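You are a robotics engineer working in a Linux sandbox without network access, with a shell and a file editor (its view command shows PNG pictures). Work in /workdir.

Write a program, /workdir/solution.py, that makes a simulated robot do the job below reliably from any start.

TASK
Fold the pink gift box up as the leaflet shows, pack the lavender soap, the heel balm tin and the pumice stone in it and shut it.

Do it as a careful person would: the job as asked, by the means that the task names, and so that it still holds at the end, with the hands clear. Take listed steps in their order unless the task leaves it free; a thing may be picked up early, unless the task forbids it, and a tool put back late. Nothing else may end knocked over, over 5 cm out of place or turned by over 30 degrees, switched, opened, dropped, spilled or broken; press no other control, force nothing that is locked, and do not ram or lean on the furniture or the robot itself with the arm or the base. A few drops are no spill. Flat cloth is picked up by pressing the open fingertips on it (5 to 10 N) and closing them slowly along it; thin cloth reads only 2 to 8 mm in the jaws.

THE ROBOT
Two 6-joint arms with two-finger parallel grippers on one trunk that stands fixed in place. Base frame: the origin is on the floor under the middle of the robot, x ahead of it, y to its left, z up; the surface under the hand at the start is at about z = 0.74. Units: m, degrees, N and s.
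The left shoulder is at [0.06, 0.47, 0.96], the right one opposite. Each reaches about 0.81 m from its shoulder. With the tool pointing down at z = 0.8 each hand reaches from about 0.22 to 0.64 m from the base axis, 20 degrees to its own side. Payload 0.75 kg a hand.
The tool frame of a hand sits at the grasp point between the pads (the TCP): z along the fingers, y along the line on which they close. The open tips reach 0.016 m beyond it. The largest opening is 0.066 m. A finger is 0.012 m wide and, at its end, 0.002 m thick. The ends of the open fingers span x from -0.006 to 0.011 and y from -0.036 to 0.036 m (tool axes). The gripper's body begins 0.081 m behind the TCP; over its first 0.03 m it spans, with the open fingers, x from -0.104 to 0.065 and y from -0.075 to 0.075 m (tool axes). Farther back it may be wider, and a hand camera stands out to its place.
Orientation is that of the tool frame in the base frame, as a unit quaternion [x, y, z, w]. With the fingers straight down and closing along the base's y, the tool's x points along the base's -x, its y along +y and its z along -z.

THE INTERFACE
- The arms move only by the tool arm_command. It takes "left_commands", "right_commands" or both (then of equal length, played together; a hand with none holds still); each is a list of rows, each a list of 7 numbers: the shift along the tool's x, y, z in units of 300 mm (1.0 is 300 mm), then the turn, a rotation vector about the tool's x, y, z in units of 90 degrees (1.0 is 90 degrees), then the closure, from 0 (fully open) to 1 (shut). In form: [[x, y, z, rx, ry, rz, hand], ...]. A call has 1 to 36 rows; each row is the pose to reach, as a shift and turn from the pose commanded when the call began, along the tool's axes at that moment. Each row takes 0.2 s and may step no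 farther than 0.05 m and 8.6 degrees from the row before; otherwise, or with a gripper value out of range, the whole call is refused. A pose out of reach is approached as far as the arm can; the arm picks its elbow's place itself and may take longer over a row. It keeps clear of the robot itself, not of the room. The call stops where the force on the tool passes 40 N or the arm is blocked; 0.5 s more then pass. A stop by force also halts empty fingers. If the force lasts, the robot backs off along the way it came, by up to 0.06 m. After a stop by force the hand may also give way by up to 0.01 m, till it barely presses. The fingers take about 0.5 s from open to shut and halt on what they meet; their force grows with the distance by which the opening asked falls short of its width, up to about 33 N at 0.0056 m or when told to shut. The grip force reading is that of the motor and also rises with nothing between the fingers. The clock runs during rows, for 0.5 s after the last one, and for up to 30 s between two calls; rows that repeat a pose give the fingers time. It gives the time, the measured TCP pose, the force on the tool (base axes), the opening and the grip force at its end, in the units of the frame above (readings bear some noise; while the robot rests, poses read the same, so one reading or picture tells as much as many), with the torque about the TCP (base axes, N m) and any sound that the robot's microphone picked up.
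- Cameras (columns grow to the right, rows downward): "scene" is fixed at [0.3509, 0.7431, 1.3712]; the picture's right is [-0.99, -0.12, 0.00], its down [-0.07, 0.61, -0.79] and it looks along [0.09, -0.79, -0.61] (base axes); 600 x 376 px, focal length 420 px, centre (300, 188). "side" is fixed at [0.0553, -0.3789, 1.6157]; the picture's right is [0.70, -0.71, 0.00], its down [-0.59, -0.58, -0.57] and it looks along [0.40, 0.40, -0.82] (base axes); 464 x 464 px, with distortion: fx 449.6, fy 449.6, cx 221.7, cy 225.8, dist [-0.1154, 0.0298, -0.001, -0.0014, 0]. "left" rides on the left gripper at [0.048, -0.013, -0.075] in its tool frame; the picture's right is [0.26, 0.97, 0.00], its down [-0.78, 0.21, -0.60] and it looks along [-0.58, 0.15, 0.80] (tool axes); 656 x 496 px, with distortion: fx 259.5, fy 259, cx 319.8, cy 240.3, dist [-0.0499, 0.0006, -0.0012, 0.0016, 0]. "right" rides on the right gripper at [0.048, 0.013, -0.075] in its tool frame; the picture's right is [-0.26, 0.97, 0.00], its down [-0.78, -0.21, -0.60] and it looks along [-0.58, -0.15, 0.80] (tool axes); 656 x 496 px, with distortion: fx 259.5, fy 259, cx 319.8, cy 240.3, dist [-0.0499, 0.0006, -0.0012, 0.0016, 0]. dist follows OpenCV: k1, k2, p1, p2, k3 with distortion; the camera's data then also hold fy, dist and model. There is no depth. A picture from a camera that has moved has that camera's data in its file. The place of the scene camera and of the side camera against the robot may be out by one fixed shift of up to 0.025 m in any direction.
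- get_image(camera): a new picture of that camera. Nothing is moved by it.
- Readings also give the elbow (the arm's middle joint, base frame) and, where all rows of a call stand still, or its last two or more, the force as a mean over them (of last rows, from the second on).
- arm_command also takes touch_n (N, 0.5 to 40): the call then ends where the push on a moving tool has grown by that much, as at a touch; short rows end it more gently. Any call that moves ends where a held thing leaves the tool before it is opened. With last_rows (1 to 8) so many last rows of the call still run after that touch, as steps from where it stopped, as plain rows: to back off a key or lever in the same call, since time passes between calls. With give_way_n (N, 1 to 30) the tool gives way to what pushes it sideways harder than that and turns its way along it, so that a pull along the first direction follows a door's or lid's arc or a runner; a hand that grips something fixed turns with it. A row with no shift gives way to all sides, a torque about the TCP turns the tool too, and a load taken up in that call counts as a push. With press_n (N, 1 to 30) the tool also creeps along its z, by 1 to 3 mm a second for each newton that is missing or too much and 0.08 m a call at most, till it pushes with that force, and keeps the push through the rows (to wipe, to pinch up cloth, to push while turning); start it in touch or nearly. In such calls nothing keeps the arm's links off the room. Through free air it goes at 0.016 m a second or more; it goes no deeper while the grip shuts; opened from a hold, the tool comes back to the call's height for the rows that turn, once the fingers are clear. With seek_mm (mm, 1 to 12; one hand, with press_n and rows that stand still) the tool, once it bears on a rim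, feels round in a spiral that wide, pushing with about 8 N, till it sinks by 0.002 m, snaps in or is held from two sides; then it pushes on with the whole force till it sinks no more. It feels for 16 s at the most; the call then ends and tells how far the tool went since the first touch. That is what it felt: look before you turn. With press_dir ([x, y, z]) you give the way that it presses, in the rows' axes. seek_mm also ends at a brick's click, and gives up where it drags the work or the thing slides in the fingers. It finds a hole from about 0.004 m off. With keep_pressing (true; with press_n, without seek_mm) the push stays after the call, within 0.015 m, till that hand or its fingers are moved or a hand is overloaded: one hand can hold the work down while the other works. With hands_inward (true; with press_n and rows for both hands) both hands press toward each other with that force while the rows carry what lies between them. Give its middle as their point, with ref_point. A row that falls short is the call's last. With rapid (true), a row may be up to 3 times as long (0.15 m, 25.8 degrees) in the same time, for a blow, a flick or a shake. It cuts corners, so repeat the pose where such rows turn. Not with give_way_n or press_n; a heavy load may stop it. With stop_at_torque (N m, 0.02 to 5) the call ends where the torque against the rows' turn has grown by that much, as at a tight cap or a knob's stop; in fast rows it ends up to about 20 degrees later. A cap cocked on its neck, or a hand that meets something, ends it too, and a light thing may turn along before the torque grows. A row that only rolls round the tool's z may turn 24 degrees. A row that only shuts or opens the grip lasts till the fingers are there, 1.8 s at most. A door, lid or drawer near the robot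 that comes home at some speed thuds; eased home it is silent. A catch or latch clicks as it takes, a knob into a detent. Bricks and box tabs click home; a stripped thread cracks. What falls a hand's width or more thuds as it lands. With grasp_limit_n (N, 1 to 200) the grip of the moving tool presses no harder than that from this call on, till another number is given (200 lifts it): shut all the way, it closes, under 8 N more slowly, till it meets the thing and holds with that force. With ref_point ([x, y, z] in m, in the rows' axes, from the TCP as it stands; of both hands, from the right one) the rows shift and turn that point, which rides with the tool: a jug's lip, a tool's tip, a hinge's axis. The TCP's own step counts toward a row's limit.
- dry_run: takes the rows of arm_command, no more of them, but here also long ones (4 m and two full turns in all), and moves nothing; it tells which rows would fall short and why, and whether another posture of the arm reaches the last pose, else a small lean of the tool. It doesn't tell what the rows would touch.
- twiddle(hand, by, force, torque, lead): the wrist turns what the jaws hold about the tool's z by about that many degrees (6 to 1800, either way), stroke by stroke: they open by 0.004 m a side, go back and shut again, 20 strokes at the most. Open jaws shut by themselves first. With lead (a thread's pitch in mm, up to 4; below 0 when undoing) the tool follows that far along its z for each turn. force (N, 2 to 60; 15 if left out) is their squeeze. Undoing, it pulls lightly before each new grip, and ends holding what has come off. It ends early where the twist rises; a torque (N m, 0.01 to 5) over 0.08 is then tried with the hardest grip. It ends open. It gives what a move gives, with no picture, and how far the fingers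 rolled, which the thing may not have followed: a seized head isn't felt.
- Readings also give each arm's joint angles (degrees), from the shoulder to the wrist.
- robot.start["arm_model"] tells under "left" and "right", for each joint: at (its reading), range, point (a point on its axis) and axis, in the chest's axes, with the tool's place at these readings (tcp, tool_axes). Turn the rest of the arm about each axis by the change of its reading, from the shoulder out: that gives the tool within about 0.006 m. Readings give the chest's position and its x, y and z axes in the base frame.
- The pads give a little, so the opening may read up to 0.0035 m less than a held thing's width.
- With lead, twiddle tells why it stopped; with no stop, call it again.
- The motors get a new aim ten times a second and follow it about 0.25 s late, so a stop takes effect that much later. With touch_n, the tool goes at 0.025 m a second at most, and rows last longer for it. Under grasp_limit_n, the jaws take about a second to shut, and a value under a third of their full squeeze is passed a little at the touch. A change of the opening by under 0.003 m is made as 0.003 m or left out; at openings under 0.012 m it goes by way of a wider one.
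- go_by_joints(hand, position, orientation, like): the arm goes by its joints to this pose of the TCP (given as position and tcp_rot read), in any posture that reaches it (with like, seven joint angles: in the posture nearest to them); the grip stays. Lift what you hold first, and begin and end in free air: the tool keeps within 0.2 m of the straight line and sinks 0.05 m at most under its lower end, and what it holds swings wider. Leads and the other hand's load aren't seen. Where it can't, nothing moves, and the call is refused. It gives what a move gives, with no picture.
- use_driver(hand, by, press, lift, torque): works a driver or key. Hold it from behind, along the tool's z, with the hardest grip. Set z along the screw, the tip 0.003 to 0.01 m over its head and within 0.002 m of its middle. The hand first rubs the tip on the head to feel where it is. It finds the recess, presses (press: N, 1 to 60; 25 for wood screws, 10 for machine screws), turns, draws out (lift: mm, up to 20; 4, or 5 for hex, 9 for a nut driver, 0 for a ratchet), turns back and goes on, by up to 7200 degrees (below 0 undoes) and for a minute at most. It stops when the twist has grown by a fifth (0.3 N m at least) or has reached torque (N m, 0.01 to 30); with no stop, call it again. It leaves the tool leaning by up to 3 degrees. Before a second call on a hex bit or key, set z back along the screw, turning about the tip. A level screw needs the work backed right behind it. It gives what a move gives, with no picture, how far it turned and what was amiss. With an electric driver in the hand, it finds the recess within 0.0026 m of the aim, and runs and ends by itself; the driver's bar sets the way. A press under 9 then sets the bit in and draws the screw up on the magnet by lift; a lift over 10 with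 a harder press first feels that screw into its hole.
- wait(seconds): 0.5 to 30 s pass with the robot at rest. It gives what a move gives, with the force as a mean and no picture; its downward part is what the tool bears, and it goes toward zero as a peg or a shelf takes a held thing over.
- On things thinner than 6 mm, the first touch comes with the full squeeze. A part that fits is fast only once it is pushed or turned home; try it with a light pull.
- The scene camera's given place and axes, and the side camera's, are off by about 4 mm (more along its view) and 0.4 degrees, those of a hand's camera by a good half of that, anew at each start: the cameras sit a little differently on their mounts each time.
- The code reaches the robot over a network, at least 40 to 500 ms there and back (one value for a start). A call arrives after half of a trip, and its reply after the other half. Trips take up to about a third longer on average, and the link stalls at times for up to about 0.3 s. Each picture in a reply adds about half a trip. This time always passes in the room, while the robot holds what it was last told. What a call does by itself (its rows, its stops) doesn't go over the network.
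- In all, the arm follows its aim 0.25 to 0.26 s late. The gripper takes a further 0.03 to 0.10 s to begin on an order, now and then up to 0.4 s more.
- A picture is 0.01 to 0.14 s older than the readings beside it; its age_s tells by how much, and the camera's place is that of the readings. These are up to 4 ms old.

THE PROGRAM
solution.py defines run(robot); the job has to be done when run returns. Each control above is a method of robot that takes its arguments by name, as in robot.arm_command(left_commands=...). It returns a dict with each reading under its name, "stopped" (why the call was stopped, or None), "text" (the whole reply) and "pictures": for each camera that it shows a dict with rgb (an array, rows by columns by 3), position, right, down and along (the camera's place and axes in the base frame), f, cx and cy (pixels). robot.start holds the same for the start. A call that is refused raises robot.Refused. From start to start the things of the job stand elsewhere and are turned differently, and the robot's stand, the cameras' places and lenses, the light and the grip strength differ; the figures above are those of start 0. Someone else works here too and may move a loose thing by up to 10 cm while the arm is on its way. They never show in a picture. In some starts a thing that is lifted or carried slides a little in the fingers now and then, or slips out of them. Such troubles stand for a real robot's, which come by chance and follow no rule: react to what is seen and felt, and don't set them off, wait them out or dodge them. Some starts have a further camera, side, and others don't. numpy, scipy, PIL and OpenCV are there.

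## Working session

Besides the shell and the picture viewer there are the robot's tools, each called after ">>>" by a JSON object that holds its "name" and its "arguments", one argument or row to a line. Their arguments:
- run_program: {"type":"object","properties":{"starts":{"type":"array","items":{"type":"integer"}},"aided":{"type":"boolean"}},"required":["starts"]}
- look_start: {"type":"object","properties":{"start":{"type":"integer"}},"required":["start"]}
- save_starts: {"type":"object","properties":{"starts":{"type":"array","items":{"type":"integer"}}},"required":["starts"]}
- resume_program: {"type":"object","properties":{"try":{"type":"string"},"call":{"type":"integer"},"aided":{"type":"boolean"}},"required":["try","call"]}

Start 0 reads:
time_s: 0.0
left_position: [0.3452, 0.0765, 1.0328]
left_tcp_rot: [0.002, 1.0, 0.01, -0.007]
left_ft_force: [-0.7, 0.6, -1.2]
left_wrist_torque: [-0.01, -0.02, 0.0]
left_gripper_width: 0.066
left_finger_force: 0.0
left_joint angles: [54.1, 27.9, 0.0, 55.3, 0.0, 98.2, 53.8]
left_elbow: [0.1731, 0.3138, 1.197]
right_position: [0.4212, -0.3603, 1.0445]
right_tcp_rot: [-0.002, 1.0, -0.003, -0.01]
right_ft_force: [-0.5, 0.6, 0.2]
right_wrist_torque: [-0.04, -0.03, -0.03]
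right_gripper_width: 0.066
right_finger_force: 0.1
right_joint angles: [16.9, 4.3, 0.0, 87.8, 0.0, 89.2, 16.7]
right_elbow: [0.1381, -0.4459, 1.2548]
chest position: [-0.0001, 0.0002, 0.9601]
chest axes: [[1.0, 0.0, 0.0], [0.0, 1.0, 0.0], [0.0, 0.0, 1.0]]
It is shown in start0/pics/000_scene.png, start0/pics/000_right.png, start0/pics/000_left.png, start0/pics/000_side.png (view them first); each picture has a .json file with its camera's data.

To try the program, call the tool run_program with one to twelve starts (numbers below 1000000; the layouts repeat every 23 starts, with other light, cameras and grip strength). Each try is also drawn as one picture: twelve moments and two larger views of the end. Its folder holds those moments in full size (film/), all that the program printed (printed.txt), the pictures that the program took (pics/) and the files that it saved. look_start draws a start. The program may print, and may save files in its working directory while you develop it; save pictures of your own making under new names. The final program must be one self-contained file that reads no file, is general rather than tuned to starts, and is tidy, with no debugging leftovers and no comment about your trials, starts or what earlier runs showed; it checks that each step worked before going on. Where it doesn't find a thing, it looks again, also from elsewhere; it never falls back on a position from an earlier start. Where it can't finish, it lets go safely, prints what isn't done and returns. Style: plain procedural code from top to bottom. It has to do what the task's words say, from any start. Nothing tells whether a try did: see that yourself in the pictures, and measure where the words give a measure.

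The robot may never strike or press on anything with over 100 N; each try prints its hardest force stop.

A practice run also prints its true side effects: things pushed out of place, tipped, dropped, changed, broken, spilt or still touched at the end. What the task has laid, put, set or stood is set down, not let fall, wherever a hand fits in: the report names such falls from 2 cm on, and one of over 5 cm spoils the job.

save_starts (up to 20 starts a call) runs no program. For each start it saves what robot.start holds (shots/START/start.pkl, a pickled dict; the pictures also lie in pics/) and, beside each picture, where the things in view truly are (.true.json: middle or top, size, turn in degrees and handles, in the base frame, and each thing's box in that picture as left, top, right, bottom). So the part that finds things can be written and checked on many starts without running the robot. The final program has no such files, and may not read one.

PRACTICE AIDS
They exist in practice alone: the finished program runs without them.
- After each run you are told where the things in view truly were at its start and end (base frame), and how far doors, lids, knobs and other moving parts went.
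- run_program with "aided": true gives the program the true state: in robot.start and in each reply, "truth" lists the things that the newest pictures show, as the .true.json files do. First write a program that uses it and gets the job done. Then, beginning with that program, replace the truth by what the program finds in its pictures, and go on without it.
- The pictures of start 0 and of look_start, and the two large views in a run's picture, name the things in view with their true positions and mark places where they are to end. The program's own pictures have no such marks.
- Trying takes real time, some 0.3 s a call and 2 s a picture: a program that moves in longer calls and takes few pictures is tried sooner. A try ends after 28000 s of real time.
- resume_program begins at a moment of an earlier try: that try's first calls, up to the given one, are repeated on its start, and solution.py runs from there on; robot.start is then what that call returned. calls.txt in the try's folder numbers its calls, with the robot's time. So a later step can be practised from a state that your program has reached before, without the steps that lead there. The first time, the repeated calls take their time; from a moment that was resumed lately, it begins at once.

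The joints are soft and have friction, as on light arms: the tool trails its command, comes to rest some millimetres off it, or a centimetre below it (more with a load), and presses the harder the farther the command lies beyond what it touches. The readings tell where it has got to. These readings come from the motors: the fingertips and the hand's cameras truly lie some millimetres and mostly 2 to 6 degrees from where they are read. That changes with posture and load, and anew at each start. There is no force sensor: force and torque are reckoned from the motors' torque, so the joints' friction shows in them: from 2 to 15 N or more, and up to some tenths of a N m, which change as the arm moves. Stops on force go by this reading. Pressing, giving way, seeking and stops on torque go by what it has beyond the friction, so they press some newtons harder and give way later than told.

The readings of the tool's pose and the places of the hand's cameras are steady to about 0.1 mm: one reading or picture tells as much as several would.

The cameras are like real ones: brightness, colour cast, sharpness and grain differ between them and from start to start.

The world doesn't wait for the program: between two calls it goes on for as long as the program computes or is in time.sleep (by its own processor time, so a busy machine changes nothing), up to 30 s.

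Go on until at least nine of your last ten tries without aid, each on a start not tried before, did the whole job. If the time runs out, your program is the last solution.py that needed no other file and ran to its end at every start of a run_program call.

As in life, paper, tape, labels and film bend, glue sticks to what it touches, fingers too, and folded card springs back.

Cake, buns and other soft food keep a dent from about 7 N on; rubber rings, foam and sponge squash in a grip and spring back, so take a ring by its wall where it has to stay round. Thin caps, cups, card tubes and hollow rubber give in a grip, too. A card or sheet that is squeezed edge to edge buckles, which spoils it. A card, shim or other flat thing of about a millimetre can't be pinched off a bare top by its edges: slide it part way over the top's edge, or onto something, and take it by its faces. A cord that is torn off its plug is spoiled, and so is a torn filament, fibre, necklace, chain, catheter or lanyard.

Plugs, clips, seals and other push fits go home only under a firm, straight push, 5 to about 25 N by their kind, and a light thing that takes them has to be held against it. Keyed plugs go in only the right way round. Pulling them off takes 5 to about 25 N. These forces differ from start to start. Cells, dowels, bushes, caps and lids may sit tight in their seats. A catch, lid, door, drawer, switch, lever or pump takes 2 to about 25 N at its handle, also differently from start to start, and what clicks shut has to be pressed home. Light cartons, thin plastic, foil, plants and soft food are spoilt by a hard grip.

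```bash
cd /workdir; ls -laR . | head -60; nproc; free -g; python3 -c "import cv2, numpy, scipy; print(cv2.__version__, numpy.__version__, scipy.__version__)"; pip list 2>/dev/null
```

```text
.:
total 16
drwxr-xr-x  4 agent agent 4096 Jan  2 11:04 .
drwxr-xr-x 22 root  root  4096 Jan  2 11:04 ..
drwxr-xr-x  2 agent agent 4096 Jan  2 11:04 pics
drwxr-xr-x  3 agent agent 4096 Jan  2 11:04 start0

./pics:
total 8
drwxr-xr-x 2 agent agent 4096 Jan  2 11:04 .
drwxr-xr-x 4 agent agent 4096 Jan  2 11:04 ..

./start0:
total 12
drwxr-xr-x 3 agent agent 4096 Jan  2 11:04 .
drwxr-xr-x 4 agent agent 4096 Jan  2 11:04 ..
drwxr-xr-x 2 agent agent 4096 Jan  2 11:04 pics

./start0/pics:
total 1548
drwxr-xr-x 2 agent agent   4096 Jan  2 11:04 .
drwxr-xr-x 3 agent agent   4096 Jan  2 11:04 ..
-rw-r--r-- 1 agent agent    276 Jan  1  1970 000_left.json
-rw-r--r-- 1 agent agent 465207 Jan  1  1970 000_left.png
-rw-r--r-- 1 agent agent    279 Jan  1  1970 000_right.json
-rw-r--r-- 1 agent agent 421206 Jan  1  1970 000_right.png
-rw-r--r-- 1 agent agent    198 Jan  1  1970 000_scene.json
-rw-r--r-- 1 agent agent 366050 Jan  1  1970 000_scene.png
-rw-r--r-- 1 agent agent    277 Jan  1  1970 000_side.json
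-rw-r--r-- 1 agent agent 300263 Jan  1  1970 000_side.png
2
               total        used        free      shared  buff/cache   available
Mem:               3           0           3           0           0           3
Swap:              0           0           0
4.12.0 2.3.5 1.16.1
```

View /workdir/start0/pics/000_scene.png

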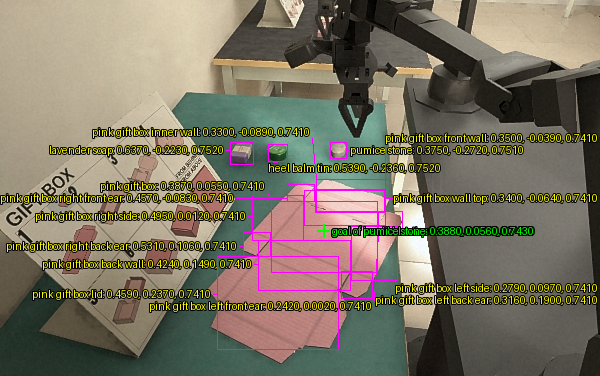

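View /workdir/start0/pics/000_right.png

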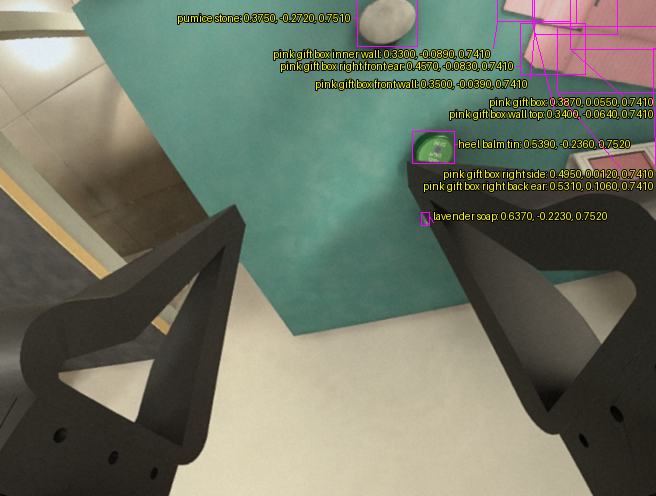

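View /workdir/start0/pics/000_left.png

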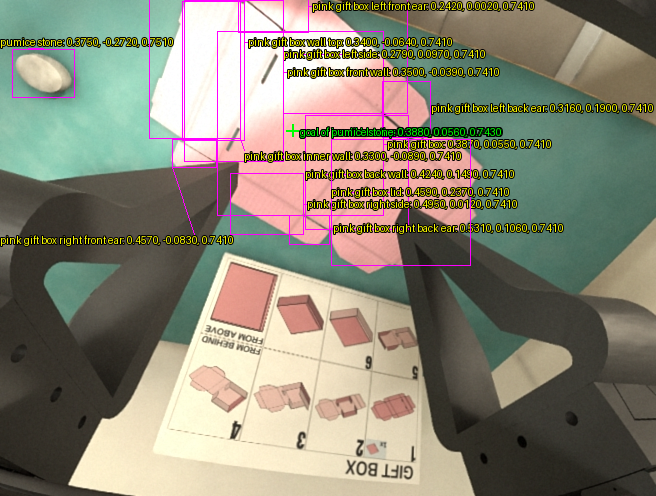

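View /workdir/start0/pics/000_side.png

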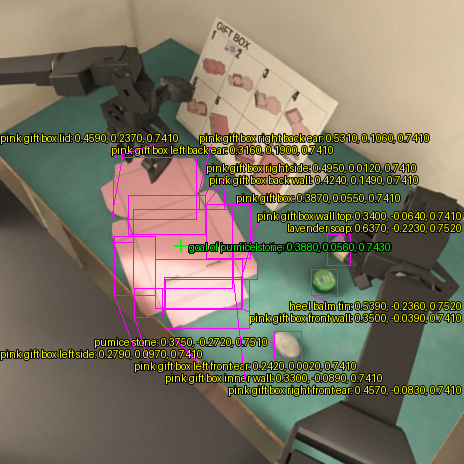

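>>> {"name": "save_starts", "arguments": {
  "starts": [0,1,2,3,4,5,6,7,8,9,10,11,12,13,14,15,16,17,18,19]
}}

```text
shots/0: start.pkl, pics/000_scene.true.json, pics/000_right.true.json, pics/000_left.true.json, pics/000_side.true.json
shots/1: start.pkl, pics/000_scene.true.json, pics/000_right.true.json, pics/000_left.true.json, pics/000_side.true.json
shots/2: start.pkl, pics/000_scene.true.json, pics/000_right.true.json, pics/000_left.true.json, pics/000_side.true.json
shots/3: start.pkl, pics/000_scene.true.json, pics/000_right.true.json, pics/000_left.true.json, pics/000_side.true.json
shots/4: start.pkl, pics/000_scene.true.json, pics/000_right.true.json, pics/000_left.true.json, pics/000_side.true.json
shots/5: start.pkl, pics/000_scene.true.json, pics/000_right.true.json, pics/000_left.true.json, pics/000_side.true.json
shots/6: start.pkl, pics/000_scene.true.json, pics/000_right.true.json, pics/000_left.true.json, pics/000_side.true.json
shots/7: start.pkl, pics/000_scene.true.json, pics/000_right.true.json, pics/000_left.true.json, pics/000_side.true.json
shots/8: start.pkl, pics/000_scene.true.json, pics/000_right.true.json, pics/000_left.true.json, pics/000_side.true.json
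shots/9: start.pkl, pics/000_scene.true.json, pics/000_right.true.json, pics/000_left.true.json, pics/000_side.true.json
shots/10: start.pkl, pics/000_scene.true.json, pics/000_right.true.json, pics/000_left.true.json, pics/000_side.true.json
shots/11: start.pkl, pics/000_scene.true.json, pics/000_right.true.json, pics/000_left.true.json, pics/000_side.true.json
shots/12: start.pkl, pics/000_scene.true.json, pics/000_right.true.json, pics/000_left.true.json, pics/000_side.true.json
shots/13: start.pkl, pics/000_scene.true.json, pics/000_right.true.json, pics/000_left.true.json, pics/000_side.true.json
shots/14: start.pkl, pics/000_scene.true.json, pics/000_right.true.json, pics/000_left.true.json, pics/000_side.true.json
shots/15: start.pkl, pics/000_scene.true.json, pics/000_right.true.json, pics/000_left.true.json, pics/000_side.true.json
shots/16: start.pkl, pics/000_scene.true.json, pics/000_right.true.json, pics/000_left.true.json, pics/000_side.true.json
shots/17: start.pkl, pics/000_scene.true.json, pics/000_right.true.json, pics/000_left.true.json, pics/000_side.true.json
shots/18: start.pkl, pics/000_scene.true.json, pics/000_right.true.json, pics/000_left.true.json, pics/000_side.true.json
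shots/19: start.pkl, pics/000_scene.true.json, pics/000_right.true.json, pics/000_left.true.json, pics/000_side.true.json
```

```bash
cd /workdir; ls; ls shots/0 shots/0/pics; cat shots/0/pics/*scene*.json
```

```text
pics
shots
start0
shots/0:
pics
start.pkl

shots/0/pics:
000_left.json
000_left.png
000_left.true.json
000_right.json
000_right.png
000_right.true.json
000_scene.json
000_scene.png
000_scene.true.json
000_side.json
000_side.png
000_side.true.json
{"position": [0.3509, 0.7431, 1.3712], "right": [-0.993, -0.1183, 0.0], "down": [-0.0721, 0.6054, -0.7926], "along": [0.0938, -0.7871, -0.6097], "f": 420.4, "cx": 300.0, "cy": 188.0, "age_s": 0.023}{"time_s": 0.0, "things": [{"name": "pink gift box", "centre": [0.387, 0.055, 0.741], "size": [0.183, 0.153, 0.003], "yaw": -22.0, "tilt": 0, "foot_top_z": [0.74, 0.743], "box": [271, 201, 377, 272]}, {"name": "lavender soap", "centre": [0.637, -0.223, 0.752], "size": [0.072, 0.046, 0.025], "yaw": -93.0, "tilt": 0, "foot_top_z": [0.74, 0.765], "box": [230, 142, 253, 164]}, {"name": "pink gift box inside", "top": [0.388, 0.056, 0.743], "size": [0.156, 0.116], "yaw": -22.0}, {"name": "heel balm tin", "centre": [0.539, -0.236, 0.752], "size": [0.052, 0.049, 0.024], "yaw": -118.0, "tilt": 0, "foot_top_z": [0.74, 0.764], "box": [268, 144, 287, 161]}, {"name": "pumice stone", "centre": [0.375, -0.272, 0.751], "size": [0.062, 0.041, 0.022], "yaw": -98.0, "tilt": 0, "foot_top_z": [0.74, 0.762], "box": [330, 142, 346, 158]}, {"name": "pink gift box left side", "centre": [0.279, 0.097, 0.741], "moves": "turns", "axis": [0.37, 0.93, 0.0], "pivot": [0.302, 0.088, 0.741], "now": 0.0, "shut_open": [90.0, 0.0], "box": [351, 226, 397, 280]}, {"name": "pink gift box back wall", "centre": [0.424, 0.149, 0.741], "moves": "turns", "axis":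 [0.93, -0.37, 0.0], "pivot": [0.415, 0.126, 0.741], "now": -0.0, "shut_open": [90.0, 0.0], "box": [258, 240, 350, 290]}, {"name": "pink gift box left back ear", "centre": [0.316, 0.19, 0.741], "handles": [[0.333, 0.206, 0.741]], "moves": "turns", "axis": [0.93, -0.37, 0.0], "pivot": [0.306, 0.166, 0.741], "now": 0.0, "shut_open": [90.0, 0.0], "box": [341, 271, 372, 298]}, {"name": "pink gift box front wall", "centre": [0.35, -0.039, 0.741], "moves": "turns", "axis": [-0.93, 0.37, 0.0], "pivot": [0.359, -0.016, 0.741], "now": -0.0, "shut_open": [90.0, 0.0], "box": [304, 190, 385, 225]}, {"name": "pink gift box left front ear", "centre": [0.242, 0.002, 0.741], "handles": [[0.243, -0.023, 0.741]], "moves": "turns", "axis": [-0.93, 0.37, 0.0], "pivot": [0.252, 0.029, 0.741], "now": -0.0, "shut_open": [90.0, 0.0], "box": [378, 211, 402, 233]}, {"name": "pink gift box wall top", "centre": [0.34, -0.064, 0.741], "moves": "turns", "axis": [-0.93, 0.37, 0.0], "pivot": [0.341, -0.061, 0.741], "now": -0.0, "shut_open": [90.0, 0.0], "box": [315, 189, 384, 212]}, {"name": "pink gift box right side", "centre": [0.495, 0.012, 0.741], "moves": "turns", "axis": [-0.37, -0.93, 0.0], "pivot": [0.472, 0.021, 0.741], "now": 0.0, "shut_open": [90.0, 0.0], "box": [252, 195, 303, 240]}, {"name": "pink gift box inner wall", "centre": [0.33, -0.089, 0.741], "handles": [[0.324, -0.104, 0.741]], "moves": "turns", "axis": [-0.93, 0.37, 0.0], "pivot": [0.339, -0.067, 0.741], "now": 0.0, "shut_open": [90.0, 0.0], "box": [316, 179, 389, 211]}, {"name": "pink gift box right back ear", "centre": [0.531, 0.106, 0.741], "handles": [[0.535, 0.126, 0.741]], "moves": "turns", "axis": [0.93, -0.37, 0.0], "pivot": [0.522, 0.08, 0.741], "now": 0.0, "shut_open": [90.0, 0.0], "box": [243, 232, 270, 256]}, {"name":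 "pink gift box lid", "centre": [0.459, 0.237, 0.741], "moves": "turns", "axis": [0.93, -0.37, 0.0], "pivot": [0.433, 0.171, 0.741], "now": 0.0, "shut_open": [90.0, 0.0], "box": [217, 256, 338, 349]}, {"name": "pink gift box right front ear", "centre": [0.457, -0.083, 0.741], "handles": [[0.445, -0.102, 0.741]], "moves": "turns", "axis": [-0.93, 0.37, 0.0], "pivot": [0.468, -0.056, 0.741], "now": -0.0, "shut_open": [90.0, 0.0], "box": [287, 184, 314, 201]}]}
```

```bash
cd /workdir; mkdir -p v; python3 -c "
import pickle, numpy as np, cv2
s=pickle.load(open('shots/0/start.pkl','rb'))
for k,v in s.items():
    if k=='pictures':
        for c,p in v.items(): print(c,{a:(b if a!='rgb' else b.shape) for a,b in p.items()})
    else: print(k,v)
ims=[]
for i in range(20):
    s=pickle.load(open(f'shots/{i}/start.pkl','rb'))
    im=s['pictures']['scene']['rgb'][:,:,::-1].copy()
    print(i,{c:p['rgb'].shape for c,p in s['pictures'].items()})
    im=cv2.resize(im,(480,300))
    cv2.putText(im,str(i),(5,25),0,1,(0,255,255),2)
    ims.append(im)
cv2.imwrite('v/all.png',np.vstack([np.hstack(ims[i*4:i*4+4]) for i in range(5)]))
"

```

```text
stopped None
text time_s: 0.0
left_position: [0.3452, 0.0765, 1.0328]
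left_tcp_rot: [0.002, 1.0, 0.01, -0.007]
left_ft_force: [-0.7, 0.6, -1.2]
left_wrist_torque: [-0.01, -0.02, 0.0]
left_gripper_width: 0.066
left_finger_force: 0.0
left_joint angles: [54.1, 27.9, 0.0, 55.3, 0.0, 98.2, 53.8]
left_elbow: [0.1731, 0.3138, 1.197]
right_position: [0.4212, -0.3603, 1.0445]
right_tcp_rot: [-0.002, 1.0, -0.003, -0.01]
right_ft_force: [-0.5, 0.6, 0.2]
right_wrist_torque: [-0.04, -0.03, -0.03]
right_gripper_width: 0.066
right_finger_force: 0.1
right_joint angles: [16.9, 4.3, 0.0, 87.8, 0.0, 89.2, 16.7]
right_elbow: [0.1381, -0.4459, 1.2548]
chest position: [-0.0001, 0.0002, 0.9601]
chest axes: [[1.0, 0.0, 0.0], [0.0, 1.0, 0.0], [0.0, 0.0, 1.0]]
time_s 0.0
left_position [0.3452, 0.0765, 1.0328]
left_tcp_rot [0.002, 1.0, 0.01, -0.007]
left_ft_force [-0.7, 0.6, -1.2]
left_wrist_torque [-0.01, -0.02, 0.0]
left_gripper_width 0.066
left_finger_force 0.0
left_joint angles [54.1, 27.9, 0.0, 55.3, 0.0, 98.2, 53.8]
left_elbow [0.1731, 0.3138, 1.197]
right_position [0.4212, -0.3603, 1.0445]
right_tcp_rot [-0.002, 1.0, -0.003, -0.01]
right_ft_force [-0.5, 0.6, 0.2]
right_wrist_torque [-0.04, -0.03, -0.03]
right_gripper_width 0.066
right_finger_force 0.1
right_joint angles [16.9, 4.3, 0.0, 87.8, 0.0, 89.2, 16.7]
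right_elbow [0.1381, -0.4459, 1.2548]
chest position [-0.0001, 0.0002, 0.9601]
chest axes [[1.0, 0.0, 0.0], [0.0, 1.0, 0.0], [0.0, 0.0, 1.0]]
scene {'position': array([0.3509, 0.7431, 1.3712]), 'right': array([-0.993 , -0.1183,  0.    ]), 'down': array([-0.0721,  0.6054, -0.7926]), 'along': array([ 0.0938, -0.7871, -0.6097]), 'f': 420.4, 'cx': 300.0, 'cy': 188.0, 'age_s': 0.023, 'rgb': (376, 600, 3)}
right {'position': array([ 0.3746, -0.347 ,  1.1201]), 'right': array([ 0.2532,  0.9673, -0.0099]), 'down': array([ 0.7872, -0.2001,  0.5833]), 'along': array([ 0.5623, -0.1555, -0.8121]), 'f': 259.5, 'cx': 319.8, 'cy': 240.3, 'fy': 259.0, 'dist': array([-0.0499,  0.0006, -0.0012,  0.0016,  0.    ]), 'model': 'radial', 'age_s': 0.033, 'rgb': (496, 656, 3)}
left {'position': array([0.297 , 0.0625, 1.1083]), 'right': array([-0.2526,  0.9673,  0.0229]), 'down': array([0.7841, 0.1908, 0.5905]), 'along': array([ 0.5669,  0.1671, -0.8067]), 'f': 259.5, 'cx': 319.8, 'cy': 240.3, 'fy': 259.0, 'dist': array([-0.0499,  0.0006, -0.0012,  0.0016,  0.    ]), 'model': 'radial', 'age_s': 0.028, 'rgb': (496, 656, 3)}
side {'position': array([ 0.0553, -0.3789,  1.6157]), 'right': array([ 0.7013, -0.7129,  0.    ]), 'down': array([-0.5877, -0.5781, -0.5661]), 'along': array([ 0.4035,  0.397 , -0.8244]), 'f': 449.6, 'cx': 221.7, 'cy': 225.8, 'fy': 449.6, 'dist': array([-0.1154,  0.0298, -0.001 , -0.0014,  0.    ]), 'model': 'radial', 'age_s': 0.033, 'rgb': (464, 464, 3)}
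arm_model {'left': {'at': [54.06, 27.88, 0.0, 55.34, 0.0, 98.18, 53.83], 'range': [[-175.0, 175.0], [-104.0, 70.0], [0.0, 0.0], [2.0, 178.0], [-175.0, 175.0], [-105.0, 126.0], [-175.0, 175.0]], 'point': [[0.06, 0.47, -0.0481], [0.06, 0.47, 0.0], [0.06, 0.47, 0.0], [0.1732, 0.3138, 0.2373], [0.2898, 0.153, 0.261], [0.3481, 0.0726, 0.2728], [0.3466, 0.0747, 0.1681]], 'axis': [[0.0, 0.0, -1.0], [0.8096, 0.587, 0.0], [0.0, 0.0, 0.0], [0.8096, 0.587, 0.0], [-0.5829, 0.8039, -0.1181], [0.8096, 0.587, 0.0001], [0.0142, -0.0197, 0.9997]], 'slides': [False, False, False, False, False, False, False], 'tcp': [0.3453, 0.0766, 0.0731], 'tool_axes': [[-0.9999, 0.003, 0.0134], [0.0033, 0.9998, 0.0197], [-0.0134, 0.0197, -0.9997]]}, 'right': {'at': [16.89, 4.26, 0.0, 87.76, 0.0, 89.18, 16.66], 'range': [[-175.0, 175.0], [-104.0, 70.0], [0.0, 0.0], [2.0, 178.0], [-175.0, 175.0], [-105.0, 126.0], [-175.0, 175.0]], 'point': [[0.06, -0.47, -0.048], [0.06, -0.47, 0.0], [0.06, -0.47, 0.0], [0.1381, -0.4463, 0.2948], [0.3294, -0.3882, 0.2877], [0.425, -0.3592, 0.2842], [0.4229, -0.3598, 0.1795]], 'axis': [[0.0, 0.0, 1.0], [-0.2905, 0.9569, 0.0], [0.0, 0.0, 0.0], [-0.2905, 0.9569, 0.0], [0.9563, 0.2903, -0.0351], [-0.2905, 0.9569, 0.0], [-0.02, -0.0061, -0.9998]], 'slides': [False, False, False, False, False, False, False], 'tcp': [0.4211, -0.3604, 0.0845], 'tool_axes': [[-0.9998, -0.003, 0.0192], [-0.0032, 1.0, -0.006], [-0.0192, -0.0061, -0.9998]]}}
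0 {'scene': (376, 600, 3), 'right': (496, 656, 3), 'left': (496, 656, 3), 'side': (464, 464, 3)}
1 {'scene': (376, 600, 3), 'right': (496, 656, 3), 'left': (496, 656, 3), 'side': (464, 464, 3)}
2 {'scene': (376, 600, 3), 'right': (496, 656, 3), 'left': (496, 656, 3), 'side': (464, 464, 3)}
3 {'scene': (376, 600, 3), 'right': (496, 656, 3), 'left': (496, 656, 3), 'side': (464, 464, 3)}
4 {'scene': (376, 600, 3), 'right': (496, 656, 3), 'left': (496, 656, 3), 'side': (464, 464, 3)}
5 {'scene': (376, 600, 3), 'right': (496, 656, 3), 'left': (496, 656, 3), 'side': (464, 464, 3)}
6 {'scene': (376, 600, 3), 'right': (496, 656, 3), 'left': (496, 656, 3), 'side': (464, 464, 3)}
7 {'scene': (376, 600, 3), 'right': (496, 656, 3), 'left': (496, 656, 3), 'side': (464, 464, 3)}
8 {'scene': (376, 600, 3), 'right': (496, 656, 3), 'left': (496, 656, 3), 'side': (464, 464, 3)}
9 {'scene': (376, 600, 3), 'right': (496, 656, 3), 'left': (496, 656, 3), 'side': (464, 464, 3)}
10 {'scene': (376, 600, 3), 'right': (496, 656, 3), 'left': (496, 656, 3), 'side': (464, 464, 3)}
11 {'scene': (376, 600, 3), 'right': (496, 656, 3), 'left': (496, 656, 3), 'side': (464, 464, 3)}
12 {'scene': (376, 600, 3), 'right': (496, 656, 3), 'left': (496, 656, 3), 'side': (464, 464, 3)}
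13 {'scene': (376, 600, 3), 'right': (496, 656, 3), 'left': (496, 656, 3), 'side': (464, 464, 3)}
14 {'scene': (376, 600, 3), 'right': (496, 656, 3), 'left': (496, 656, 3), 'side': (464, 464, 3)}
15 {'scene': (376, 600, 3), 'right': (496, 656, 3), 'left': (496, 656, 3), 'side': (464, 464, 3)}
16 {'scene': (376, 600, 3), 'right': (496, 656, 3), 'left': (496, 656, 3), 'side': (464, 464, 3)}
17 {'scene': (376, 600, 3), 'right': (496, 656, 3), 'left': (496, 656, 3), 'side': (464, 464, 3)}
18 {'scene': (376, 600, 3), 'right': (496, 656, 3), 'left': (496, 656, 3), 'side': (464, 464, 3)}
19 {'scene': (376, 600, 3), 'right': (496, 656, 3), 'left': (496, 656, 3), 'side': (464, 464, 3)}
```

View /workdir/v/all.png

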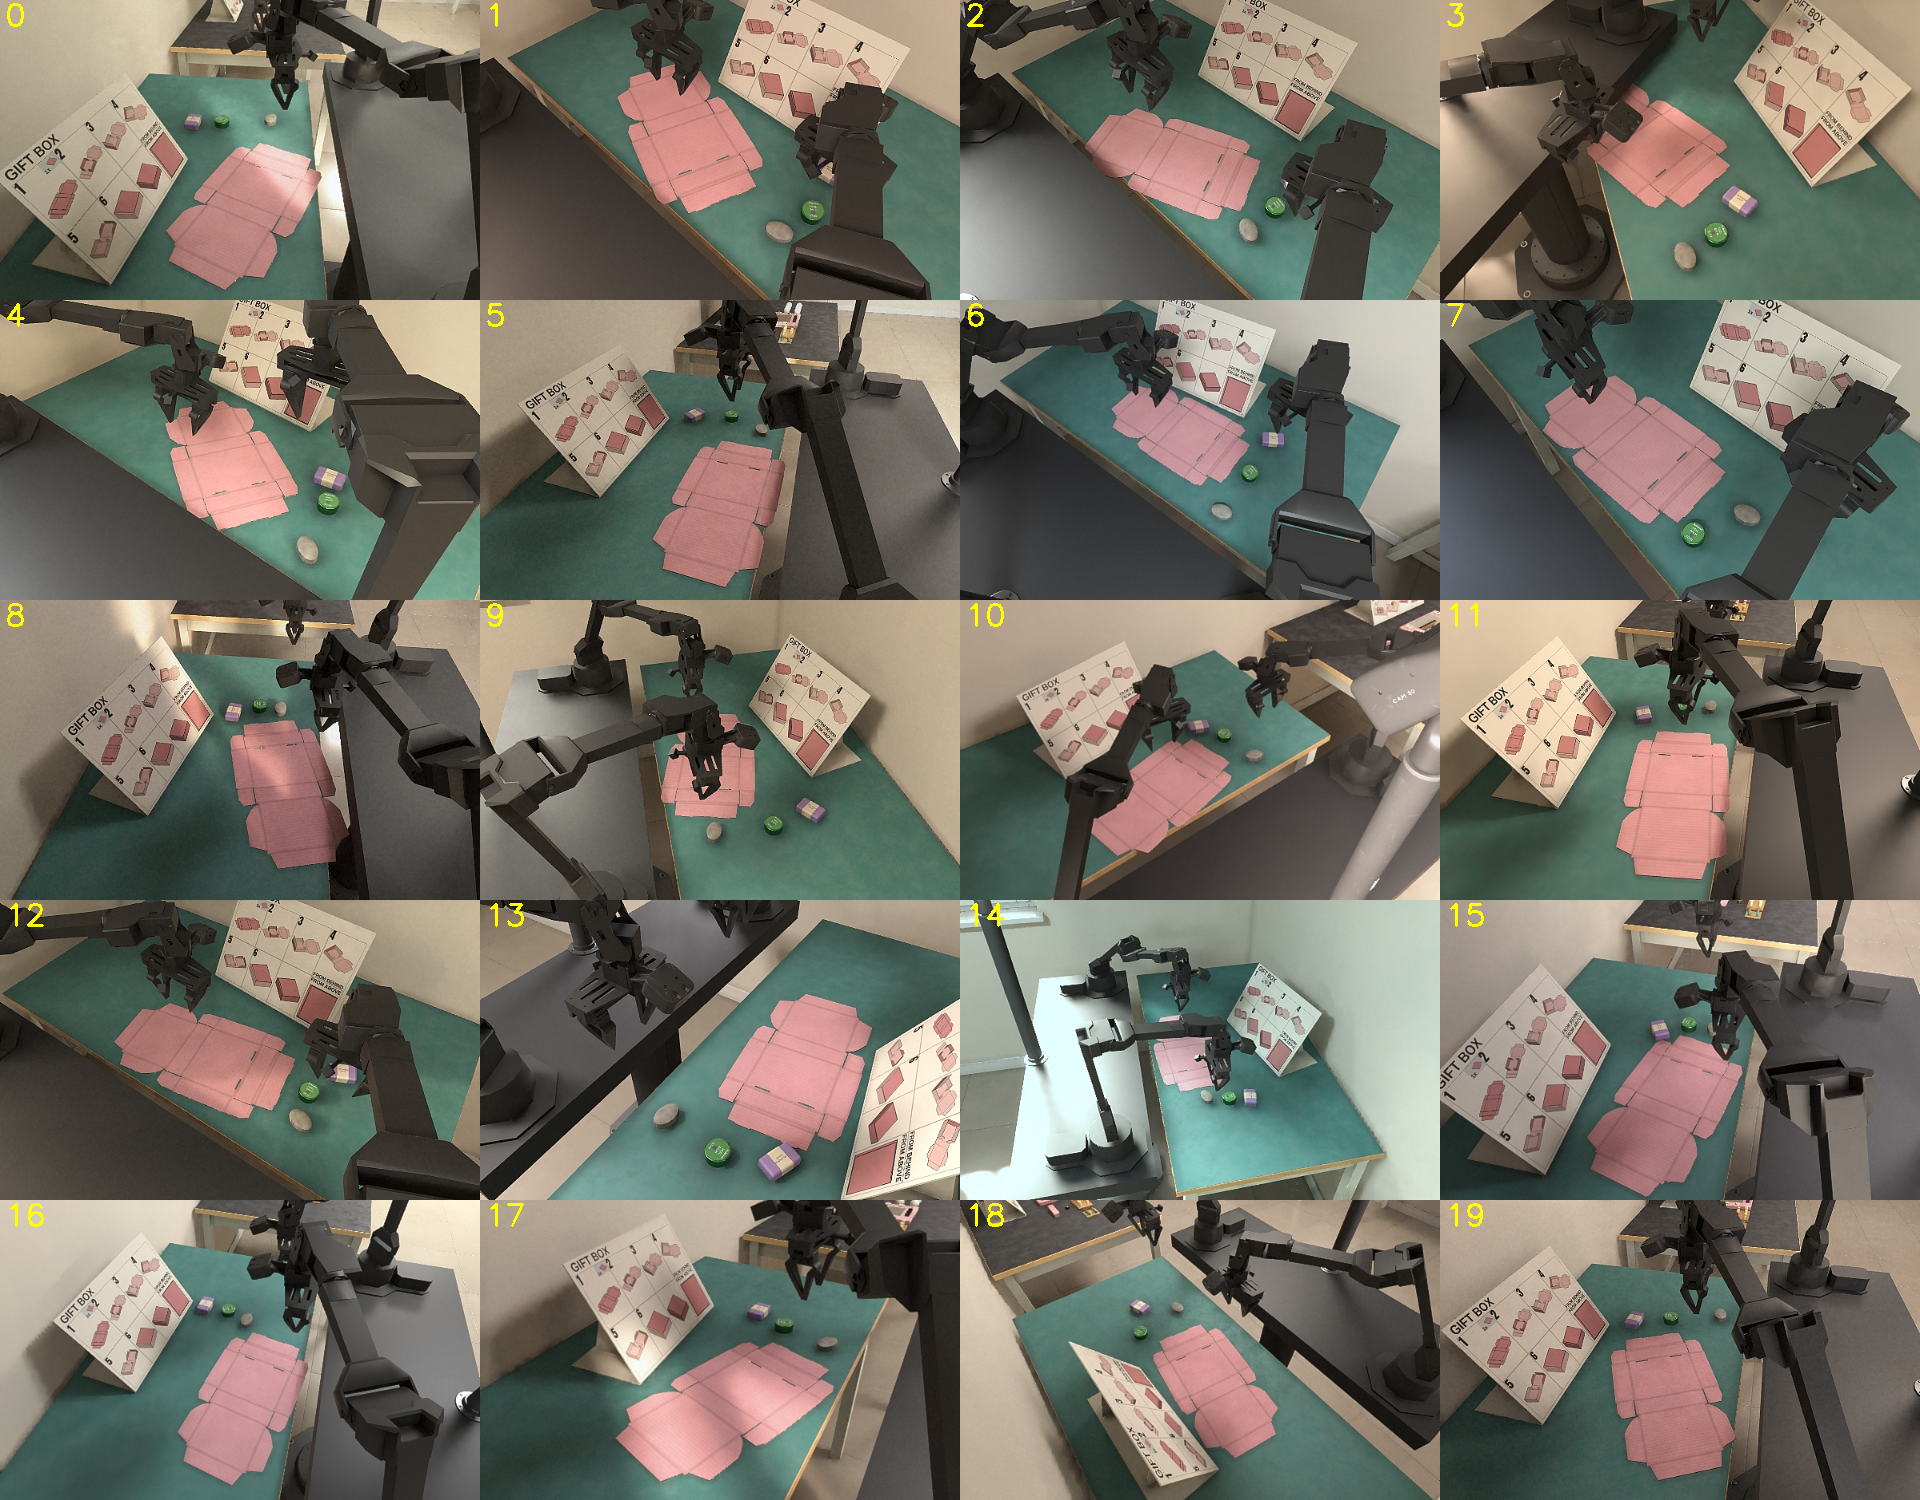

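>>> {"name": "save_starts", "arguments": {
  "starts": [20,21,22,23,24,25,26,27,28,29,30,31,32,33,34,35,36,37,38,39]
}}

```text
shots/20: start.pkl, pics/000_scene.true.json, pics/000_right.true.json, pics/000_left.true.json, pics/000_side.true.json
shots/21: start.pkl, pics/000_scene.true.json, pics/000_right.true.json, pics/000_left.true.json, pics/000_side.true.json
shots/22: start.pkl, pics/000_scene.true.json, pics/000_right.true.json, pics/000_left.true.json, pics/000_side.true.json
shots/23: start.pkl, pics/000_scene.true.json, pics/000_right.true.json, pics/000_left.true.json, pics/000_side.true.json
shots/24: start.pkl, pics/000_scene.true.json, pics/000_right.true.json, pics/000_left.true.json, pics/000_side.true.json
shots/25: start.pkl, pics/000_scene.true.json, pics/000_right.true.json, pics/000_left.true.json, pics/000_side.true.json
shots/26: start.pkl, pics/000_scene.true.json, pics/000_right.true.json, pics/000_left.true.json, pics/000_side.true.json
shots/27: start.pkl, pics/000_scene.true.json, pics/000_right.true.json, pics/000_left.true.json, pics/000_side.true.json
shots/28: start.pkl, pics/000_scene.true.json, pics/000_right.true.json, pics/000_left.true.json, pics/000_side.true.json
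shots/29: start.pkl, pics/000_scene.true.json, pics/000_right.true.json, pics/000_left.true.json, pics/000_side.true.json
shots/30: start.pkl, pics/000_scene.true.json, pics/000_right.true.json, pics/000_left.true.json, pics/000_side.true.json
shots/31: start.pkl, pics/000_scene.true.json, pics/000_right.true.json, pics/000_left.true.json, pics/000_side.true.json
shots/32: start.pkl, pics/000_scene.true.json, pics/000_right.true.json, pics/000_left.true.json, pics/000_side.true.json
shots/33: start.pkl, pics/000_scene.true.json, pics/000_right.true.json, pics/000_left.true.json, pics/000_side.true.json
shots/34: start.pkl, pics/000_scene.true.json, pics/000_right.true.json, pics/000_left.true.json, pics/000_side.true.json
shots/35: start.pkl, pics/000_scene.true.json, pics/000_right.true.json, pics/000_left.true.json, pics/000_side.true.json
shots/36: start.pkl, pics/000_scene.true.json, pics/000_right.true.json, pics/000_left.true.json, pics/000_side.true.json
shots/37: start.pkl, pics/000_scene.true.json, pics/000_right.true.json, pics/000_left.true.json, pics/000_side.true.json
shots/38: start.pkl, pics/000_scene.true.json, pics/000_right.true.json, pics/000_left.true.json, pics/000_side.true.json
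shots/39: start.pkl, pics/000_scene.true.json, pics/000_right.true.json, pics/000_left.true.json, pics/000_side.true.json
```

```bash
cd /workdir; python3 -c "
import pickle, numpy as np, cv2, json, glob
for i in range(40):
    T={}
    for f in glob.glob(f'shots/{i}/pics/*.true.json'):
        for t in json.load(open(f))['things']: T[t['name']]=t
    s=pickle.load(open(f'shots/{i}/start.pkl','rb'))
    b=T['pink gift box']
    o=[(T[n]['centre'][:2],T[n]['yaw']) if n in T else None for n in ['lavender soap','heel balm tin','pumice stone']]
    print(i,b['centre'],b['size'],b['yaw'],o,'side' in s['pictures'], s['left_position'], s['right_position'])
print(set(T))
"

```

```text
0 [0.387, 0.055, 0.741] [0.183, 0.153, 0.003] -22.0 [([0.637, -0.223], -93.0), ([0.539, -0.236], -118.0), ([0.375, -0.272], -98.0)] True [0.3452, 0.0765, 1.0328] [0.4212, -0.3603, 1.0445]
1 [0.392, 0.056, 0.741] [0.183, 0.153, 0.003] -21.0 [([0.556, -0.244], -85.0), ([0.44, -0.279], -56.0), ([0.351, -0.256], -71.0)] True [0.3476, 0.0599, 0.9982] [0.3722, -0.3204, 0.9878]
2 [0.39, -0.015, 0.741] [0.183, 0.153, 0.003] 21.0 [([0.524, -0.271], -115.0), ([0.438, -0.27], -107.0), ([0.342, -0.262], -119.0)] True [0.289, 0.0059, 1.0534] [0.3202, -0.3845, 1.0193]
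3 [0.343, 0.138, 0.741] [0.183, 0.153, 0.003] 72.0 [([0.598, 0.068], -15.0), ([0.581, -0.033], -48.0), ([0.543, -0.108], -39.0)] True [0.4142, 0.2851, 1.0293] [0.3384, -0.0954, 0.9783]
4 [0.399, -0.016, 0.741] [0.183, 0.153, 0.003] -34.0 [([0.517, -0.238], -80.0), ([0.441, -0.274], -69.0), ([0.301, -0.301], -128.0)] True [0.2872, 0.0138, 0.9421] [0.3284, -0.2589, 1.0626]
5 [0.349, 0.043, 0.741] [0.183, 0.153, 0.003] -1.0 [([0.567, -0.251], -123.0), ([0.433, -0.281], -121.0), ([0.312, -0.223], -64.0)] True [0.3523, 0.0223, 1.0256] [0.4006, -0.344, 1.0722]
6 [0.462, -0.007, 0.741] [0.183, 0.153, 0.003] 1.0 [([0.606, -0.235], -60.0), ([0.452, -0.24], -107.0), ([0.298, -0.241], -73.0)] True [0.3504, 0.041, 1.0103] [0.4161, -0.3213, 1.0647]
7 [0.394, 0.012, 0.741] [0.183, 0.153, 0.003] 8.0 [([0.531, -0.369], -59.0), ([0.338, -0.222], -80.0), ([0.458, -0.264], -67.0)] True [0.2878, 0.0275, 1.0654] [0.4333, -0.3733, 1.0531]
8 [0.356, -0.052, 0.741] [0.183, 0.153, 0.003] 14.0 [([0.522, -0.252], -96.0), ([0.436, -0.294], -84.0), ([0.364, -0.29], -90.0)] True [0.2876, -0.016, 0.9708] [0.3461, -0.4011, 0.9671]
9 [0.389, -0.012, 0.741] [0.183, 0.153, 0.003] -17.0 [([0.631, -0.236], -55.0), ([0.511, -0.264], -66.0), ([0.349, -0.249], -113.0)] True [0.3484, 0.0534, 0.9997] [0.3099, -0.3205, 1.0222]
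10 [0.429, -0.029, 0.741] [0.183, 0.153, 0.003] 13.0 [([0.584, -0.234], -113.0), ([0.494, -0.282], -65.0), ([0.357, -0.305], -113.0)] True [0.35, 0.0465, 1.0288] [0.3407, -0.3091, 0.9702]
11 [0.374, -0.004, 0.741] [0.183, 0.153, 0.003] 9.0 [([0.553, -0.231], -61.0), ([0.437, -0.299], -70.0), ([0.34, -0.331], -85.0)] True [0.3505, 0.0369, 0.9891] [0.3457, -0.3799, 0.9912]
12 [0.405, -0.033, 0.741] [0.183, 0.153, 0.003] 9.0 [([0.536, -0.32], -67.0), ([0.437, -0.275], -92.0), ([0.358, -0.294], -109.0)] True [0.3506, 0.0309, 0.9817] [0.3455, -0.3456, 0.9876]
13 [0.475, -0.033, 0.741] [0.183, 0.153, 0.003] 7.0 [([0.549, -0.254], -112.0), ([0.441, -0.303], -92.0), ([0.304, -0.288], -97.0)] True [0.2892, 0.009, 1.0513] [0.3113, -0.3468, 1.0422]
14 [0.39, -0.014, 0.741] [0.183, 0.153, 0.003] 3.0 [([0.563, -0.291], -104.0), ([0.486, -0.278], -87.0), ([0.404, -0.253], -79.0)] True [0.3533, 0.0066, 1.0047] [0.3915, -0.4196, 1.0083]
15 [0.4, -0.044, 0.741] [0.183, 0.153, 0.003] -11.0 [([0.518, -0.23], -58.0), ([0.436, -0.279], -95.0), ([0.356, -0.284], -80.0)] True [0.2874, -0.0148, 0.941] [0.4028, -0.3738, 0.9773]
16 [0.369, 0.016, 0.741] [0.183, 0.153, 0.003] -10.0 [([0.624, -0.249], -94.0), ([0.535, -0.245], -60.0), ([0.458, -0.216], -94.0)] True [0.287, 0.0326, 1.0636] [0.3433, -0.2378, 0.9953]
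17 [0.459, 0.005, 0.741] [0.183, 0.153, 0.003] -17.0 [([0.587, -0.311], -90.0), ([0.493, -0.271], -67.0), ([0.361, -0.238], -113.0)] True [0.3509, 0.0369, 1.0264] [0.4229, -0.3101, 1.0414]
18 [0.461, 0.028, 0.741] [0.183, 0.153, 0.003] -8.0 [([0.497, -0.349], -72.0), ([0.561, -0.229], -70.0), ([0.378, -0.257], -83.0)] True [0.3489, 0.044, 0.9728] [0.4287, -0.3102, 1.0514]
19 [0.446, -0.008, 0.741] [0.183, 0.153, 0.003] 26.0 [([0.604, -0.228], -95.0), ([0.487, -0.266], -78.0), ([0.327, -0.323], -77.0)] True [0.3528, 0.0186, 1.0221] [0.3687, -0.3449, 0.9967]
20 [0.411, 0.039, 0.741] [0.183, 0.153, 0.003] 36.0 [([0.55, -0.282], -72.0), ([0.464, -0.224], -123.0), ([0.335, -0.326], -126.0)] True [0.3514, 0.0196, 0.9897] [0.4428, -0.3609, 1.017]
21 [0.35, 0.18, 0.741] [0.183, 0.153, 0.003] 48.0 [([0.659, 0.107], -21.0), ([0.574, 0.221], -49.0), ([0.503, -0.048], -38.0)] True [0.3896, 0.3405, 1.0129] [0.2811, -0.0636, 1.0659]
22 [0.404, 0.026, 0.741] [0.183, 0.153, 0.003] -9.0 [([0.577, -0.302], -63.0), ([0.478, -0.222], -87.0), ([0.372, -0.285], -115.0)] True [0.3508, 0.0362, 1.0054] [0.3395, -0.3113, 0.9918]
23 [0.387, 0.055, 0.741] [0.183, 0.153, 0.003] -22.0 [([0.637, -0.223], -93.0), ([0.539, -0.236], -118.0), ([0.375, -0.272], -98.0)] True [0.3508, 0.0393, 0.9971] [0.4009, -0.2484, 0.9911]
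24 [0.392, 0.056, 0.741] [0.183, 0.153, 0.003] -21.0 [([0.556, -0.244], -85.0), ([0.44, -0.279], -56.0), ([0.351, -0.256], -71.0)] True [0.4024, 0.1079, 0.964] [0.3503, -0.2281, 1.0303]
25 [0.39, -0.015, 0.741] [0.183, 0.153, 0.003] 21.0 [([0.524, -0.271], -115.0), ([0.438, -0.27], -107.0), ([0.342, -0.262], -119.0)] True [0.3523, 0.0124, 0.9848] [0.3498, -0.3657, 0.9765]
26 [0.343, 0.138, 0.741] [0.183, 0.153, 0.003] 72.0 [([0.598, 0.068], -15.0), ([0.581, -0.033], -48.0), ([0.543, -0.108], -39.0)] True [0.3795, 0.234, 1.0502] [0.3366, -0.1031, 1.0339]
27 [0.399, -0.016, 0.741] [0.183, 0.153, 0.003] -34.0 [([0.517, -0.238], -80.0), ([0.441, -0.274], -69.0), ([0.301, -0.301], -128.0)] True [0.3518, 0.0153, 0.9958] [0.3436, -0.2962, 1.0022]
28 [0.349, 0.043, 0.741] [0.183, 0.153, 0.003] -1.0 [([0.567, -0.251], -123.0), ([0.433, -0.281], -121.0), ([0.312, -0.223], -64.0)] True [0.3446, 0.0763, 1.0051] [0.4421, -0.3648, 1.0478]
29 [0.462, -0.007, 0.741] [0.183, 0.153, 0.003] 1.0 [([0.606, -0.235], -60.0), ([0.452, -0.24], -107.0), ([0.298, -0.241], -73.0)] True [0.3436, 0.0816, 1.0163] [0.3906, -0.2864, 1.0481]
30 [0.394, 0.012, 0.741] [0.183, 0.153, 0.003] 8.0 [([0.531, -0.369], -59.0), ([0.338, -0.222], -80.0), ([0.458, -0.264], -67.0)] True [0.2881, 0.0183, 1.0386] [0.463, -0.3609, 1.0136]
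31 [0.356, -0.052, 0.741] [0.183, 0.153, 0.003] 14.0 [([0.522, -0.252], -96.0), ([0.436, -0.294], -84.0), ([0.364, -0.29], -90.0)] True [0.3513, 0.0263, 0.9702] [0.34, -0.2948, 1.0715]
32 [0.389, -0.012, 0.741] [0.183, 0.153, 0.003] -17.0 [([0.631, -0.236], -55.0), ([0.511, -0.264], -66.0), ([0.349, -0.249], -113.0)] True [0.3513, 0.0242, 0.9875] [0.4334, -0.3331, 0.9719]
33 [0.429, -0.029, 0.741] [0.183, 0.153, 0.003] 13.0 [([0.584, -0.234], -113.0), ([0.494, -0.282], -65.0), ([0.357, -0.305], -113.0)] True [0.3521, 0.0248, 1.0211] [0.4312, -0.3282, 1.0401]
34 [0.374, -0.004, 0.741] [0.183, 0.153, 0.003] 9.0 [([0.553, -0.231], -61.0), ([0.437, -0.299], -70.0), ([0.34, -0.331], -85.0)] True [0.3519, 0.0192, 1.0108] [0.3356, -0.2925, 1.0575]
35 [0.405, -0.033, 0.741] [0.183, 0.153, 0.003] 9.0 [([0.536, -0.32], -67.0), ([0.437, -0.275], -92.0), ([0.358, -0.294], -109.0)] True [0.2892, 0.0045, 1.0636] [0.3914, -0.3913, 1.0351]
36 [0.475, -0.033, 0.741] [0.183, 0.153, 0.003] 7.0 [([0.549, -0.254], -112.0), ([0.441, -0.303], -92.0), ([0.304, -0.288], -97.0)] True [0.2874, -0.0162, 0.9417] [0.3612, -0.3812, 1.0081]
37 [0.39, -0.014, 0.741] [0.183, 0.153, 0.003] 3.0 [([0.563, -0.291], -104.0), ([0.486, -0.278], -87.0), ([0.404, -0.253], -79.0)] True [0.2889, -0.0, 1.0337] [0.378, -0.3948, 1.0358]
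38 [0.4, -0.044, 0.741] [0.183, 0.153, 0.003] -11.0 [([0.518, -0.23], -58.0), ([0.436, -0.279], -95.0), ([0.356, -0.284], -80.0)] True [0.3524, 0.0115, 0.9937] [0.341, -0.4079, 1.018]
39 [0.369, 0.016, 0.741] [0.183, 0.153, 0.003] -10.0 [([0.624, -0.249], -94.0), ([0.535, -0.245], -60.0), ([0.458, -0.216], -94.0)] True [0.3414, 0.0916, 1.0387] [0.3393, -0.2441, 1.015]
{'heel balm tin', 'pink gift box right back ear', 'pink gift box inside', 'pink gift box left side', 'pink gift box front wall', 'pink gift box inner wall', 'pink gift box lid', 'pink gift box left lid wing', 'pumice stone', 'lavender soap', 'pink gift box wall top', 'pink gift box left back ear', 'pink gift box right front ear', 'pink gift box left front ear', 'pink gift box', 'pink gift box back wall'}
```

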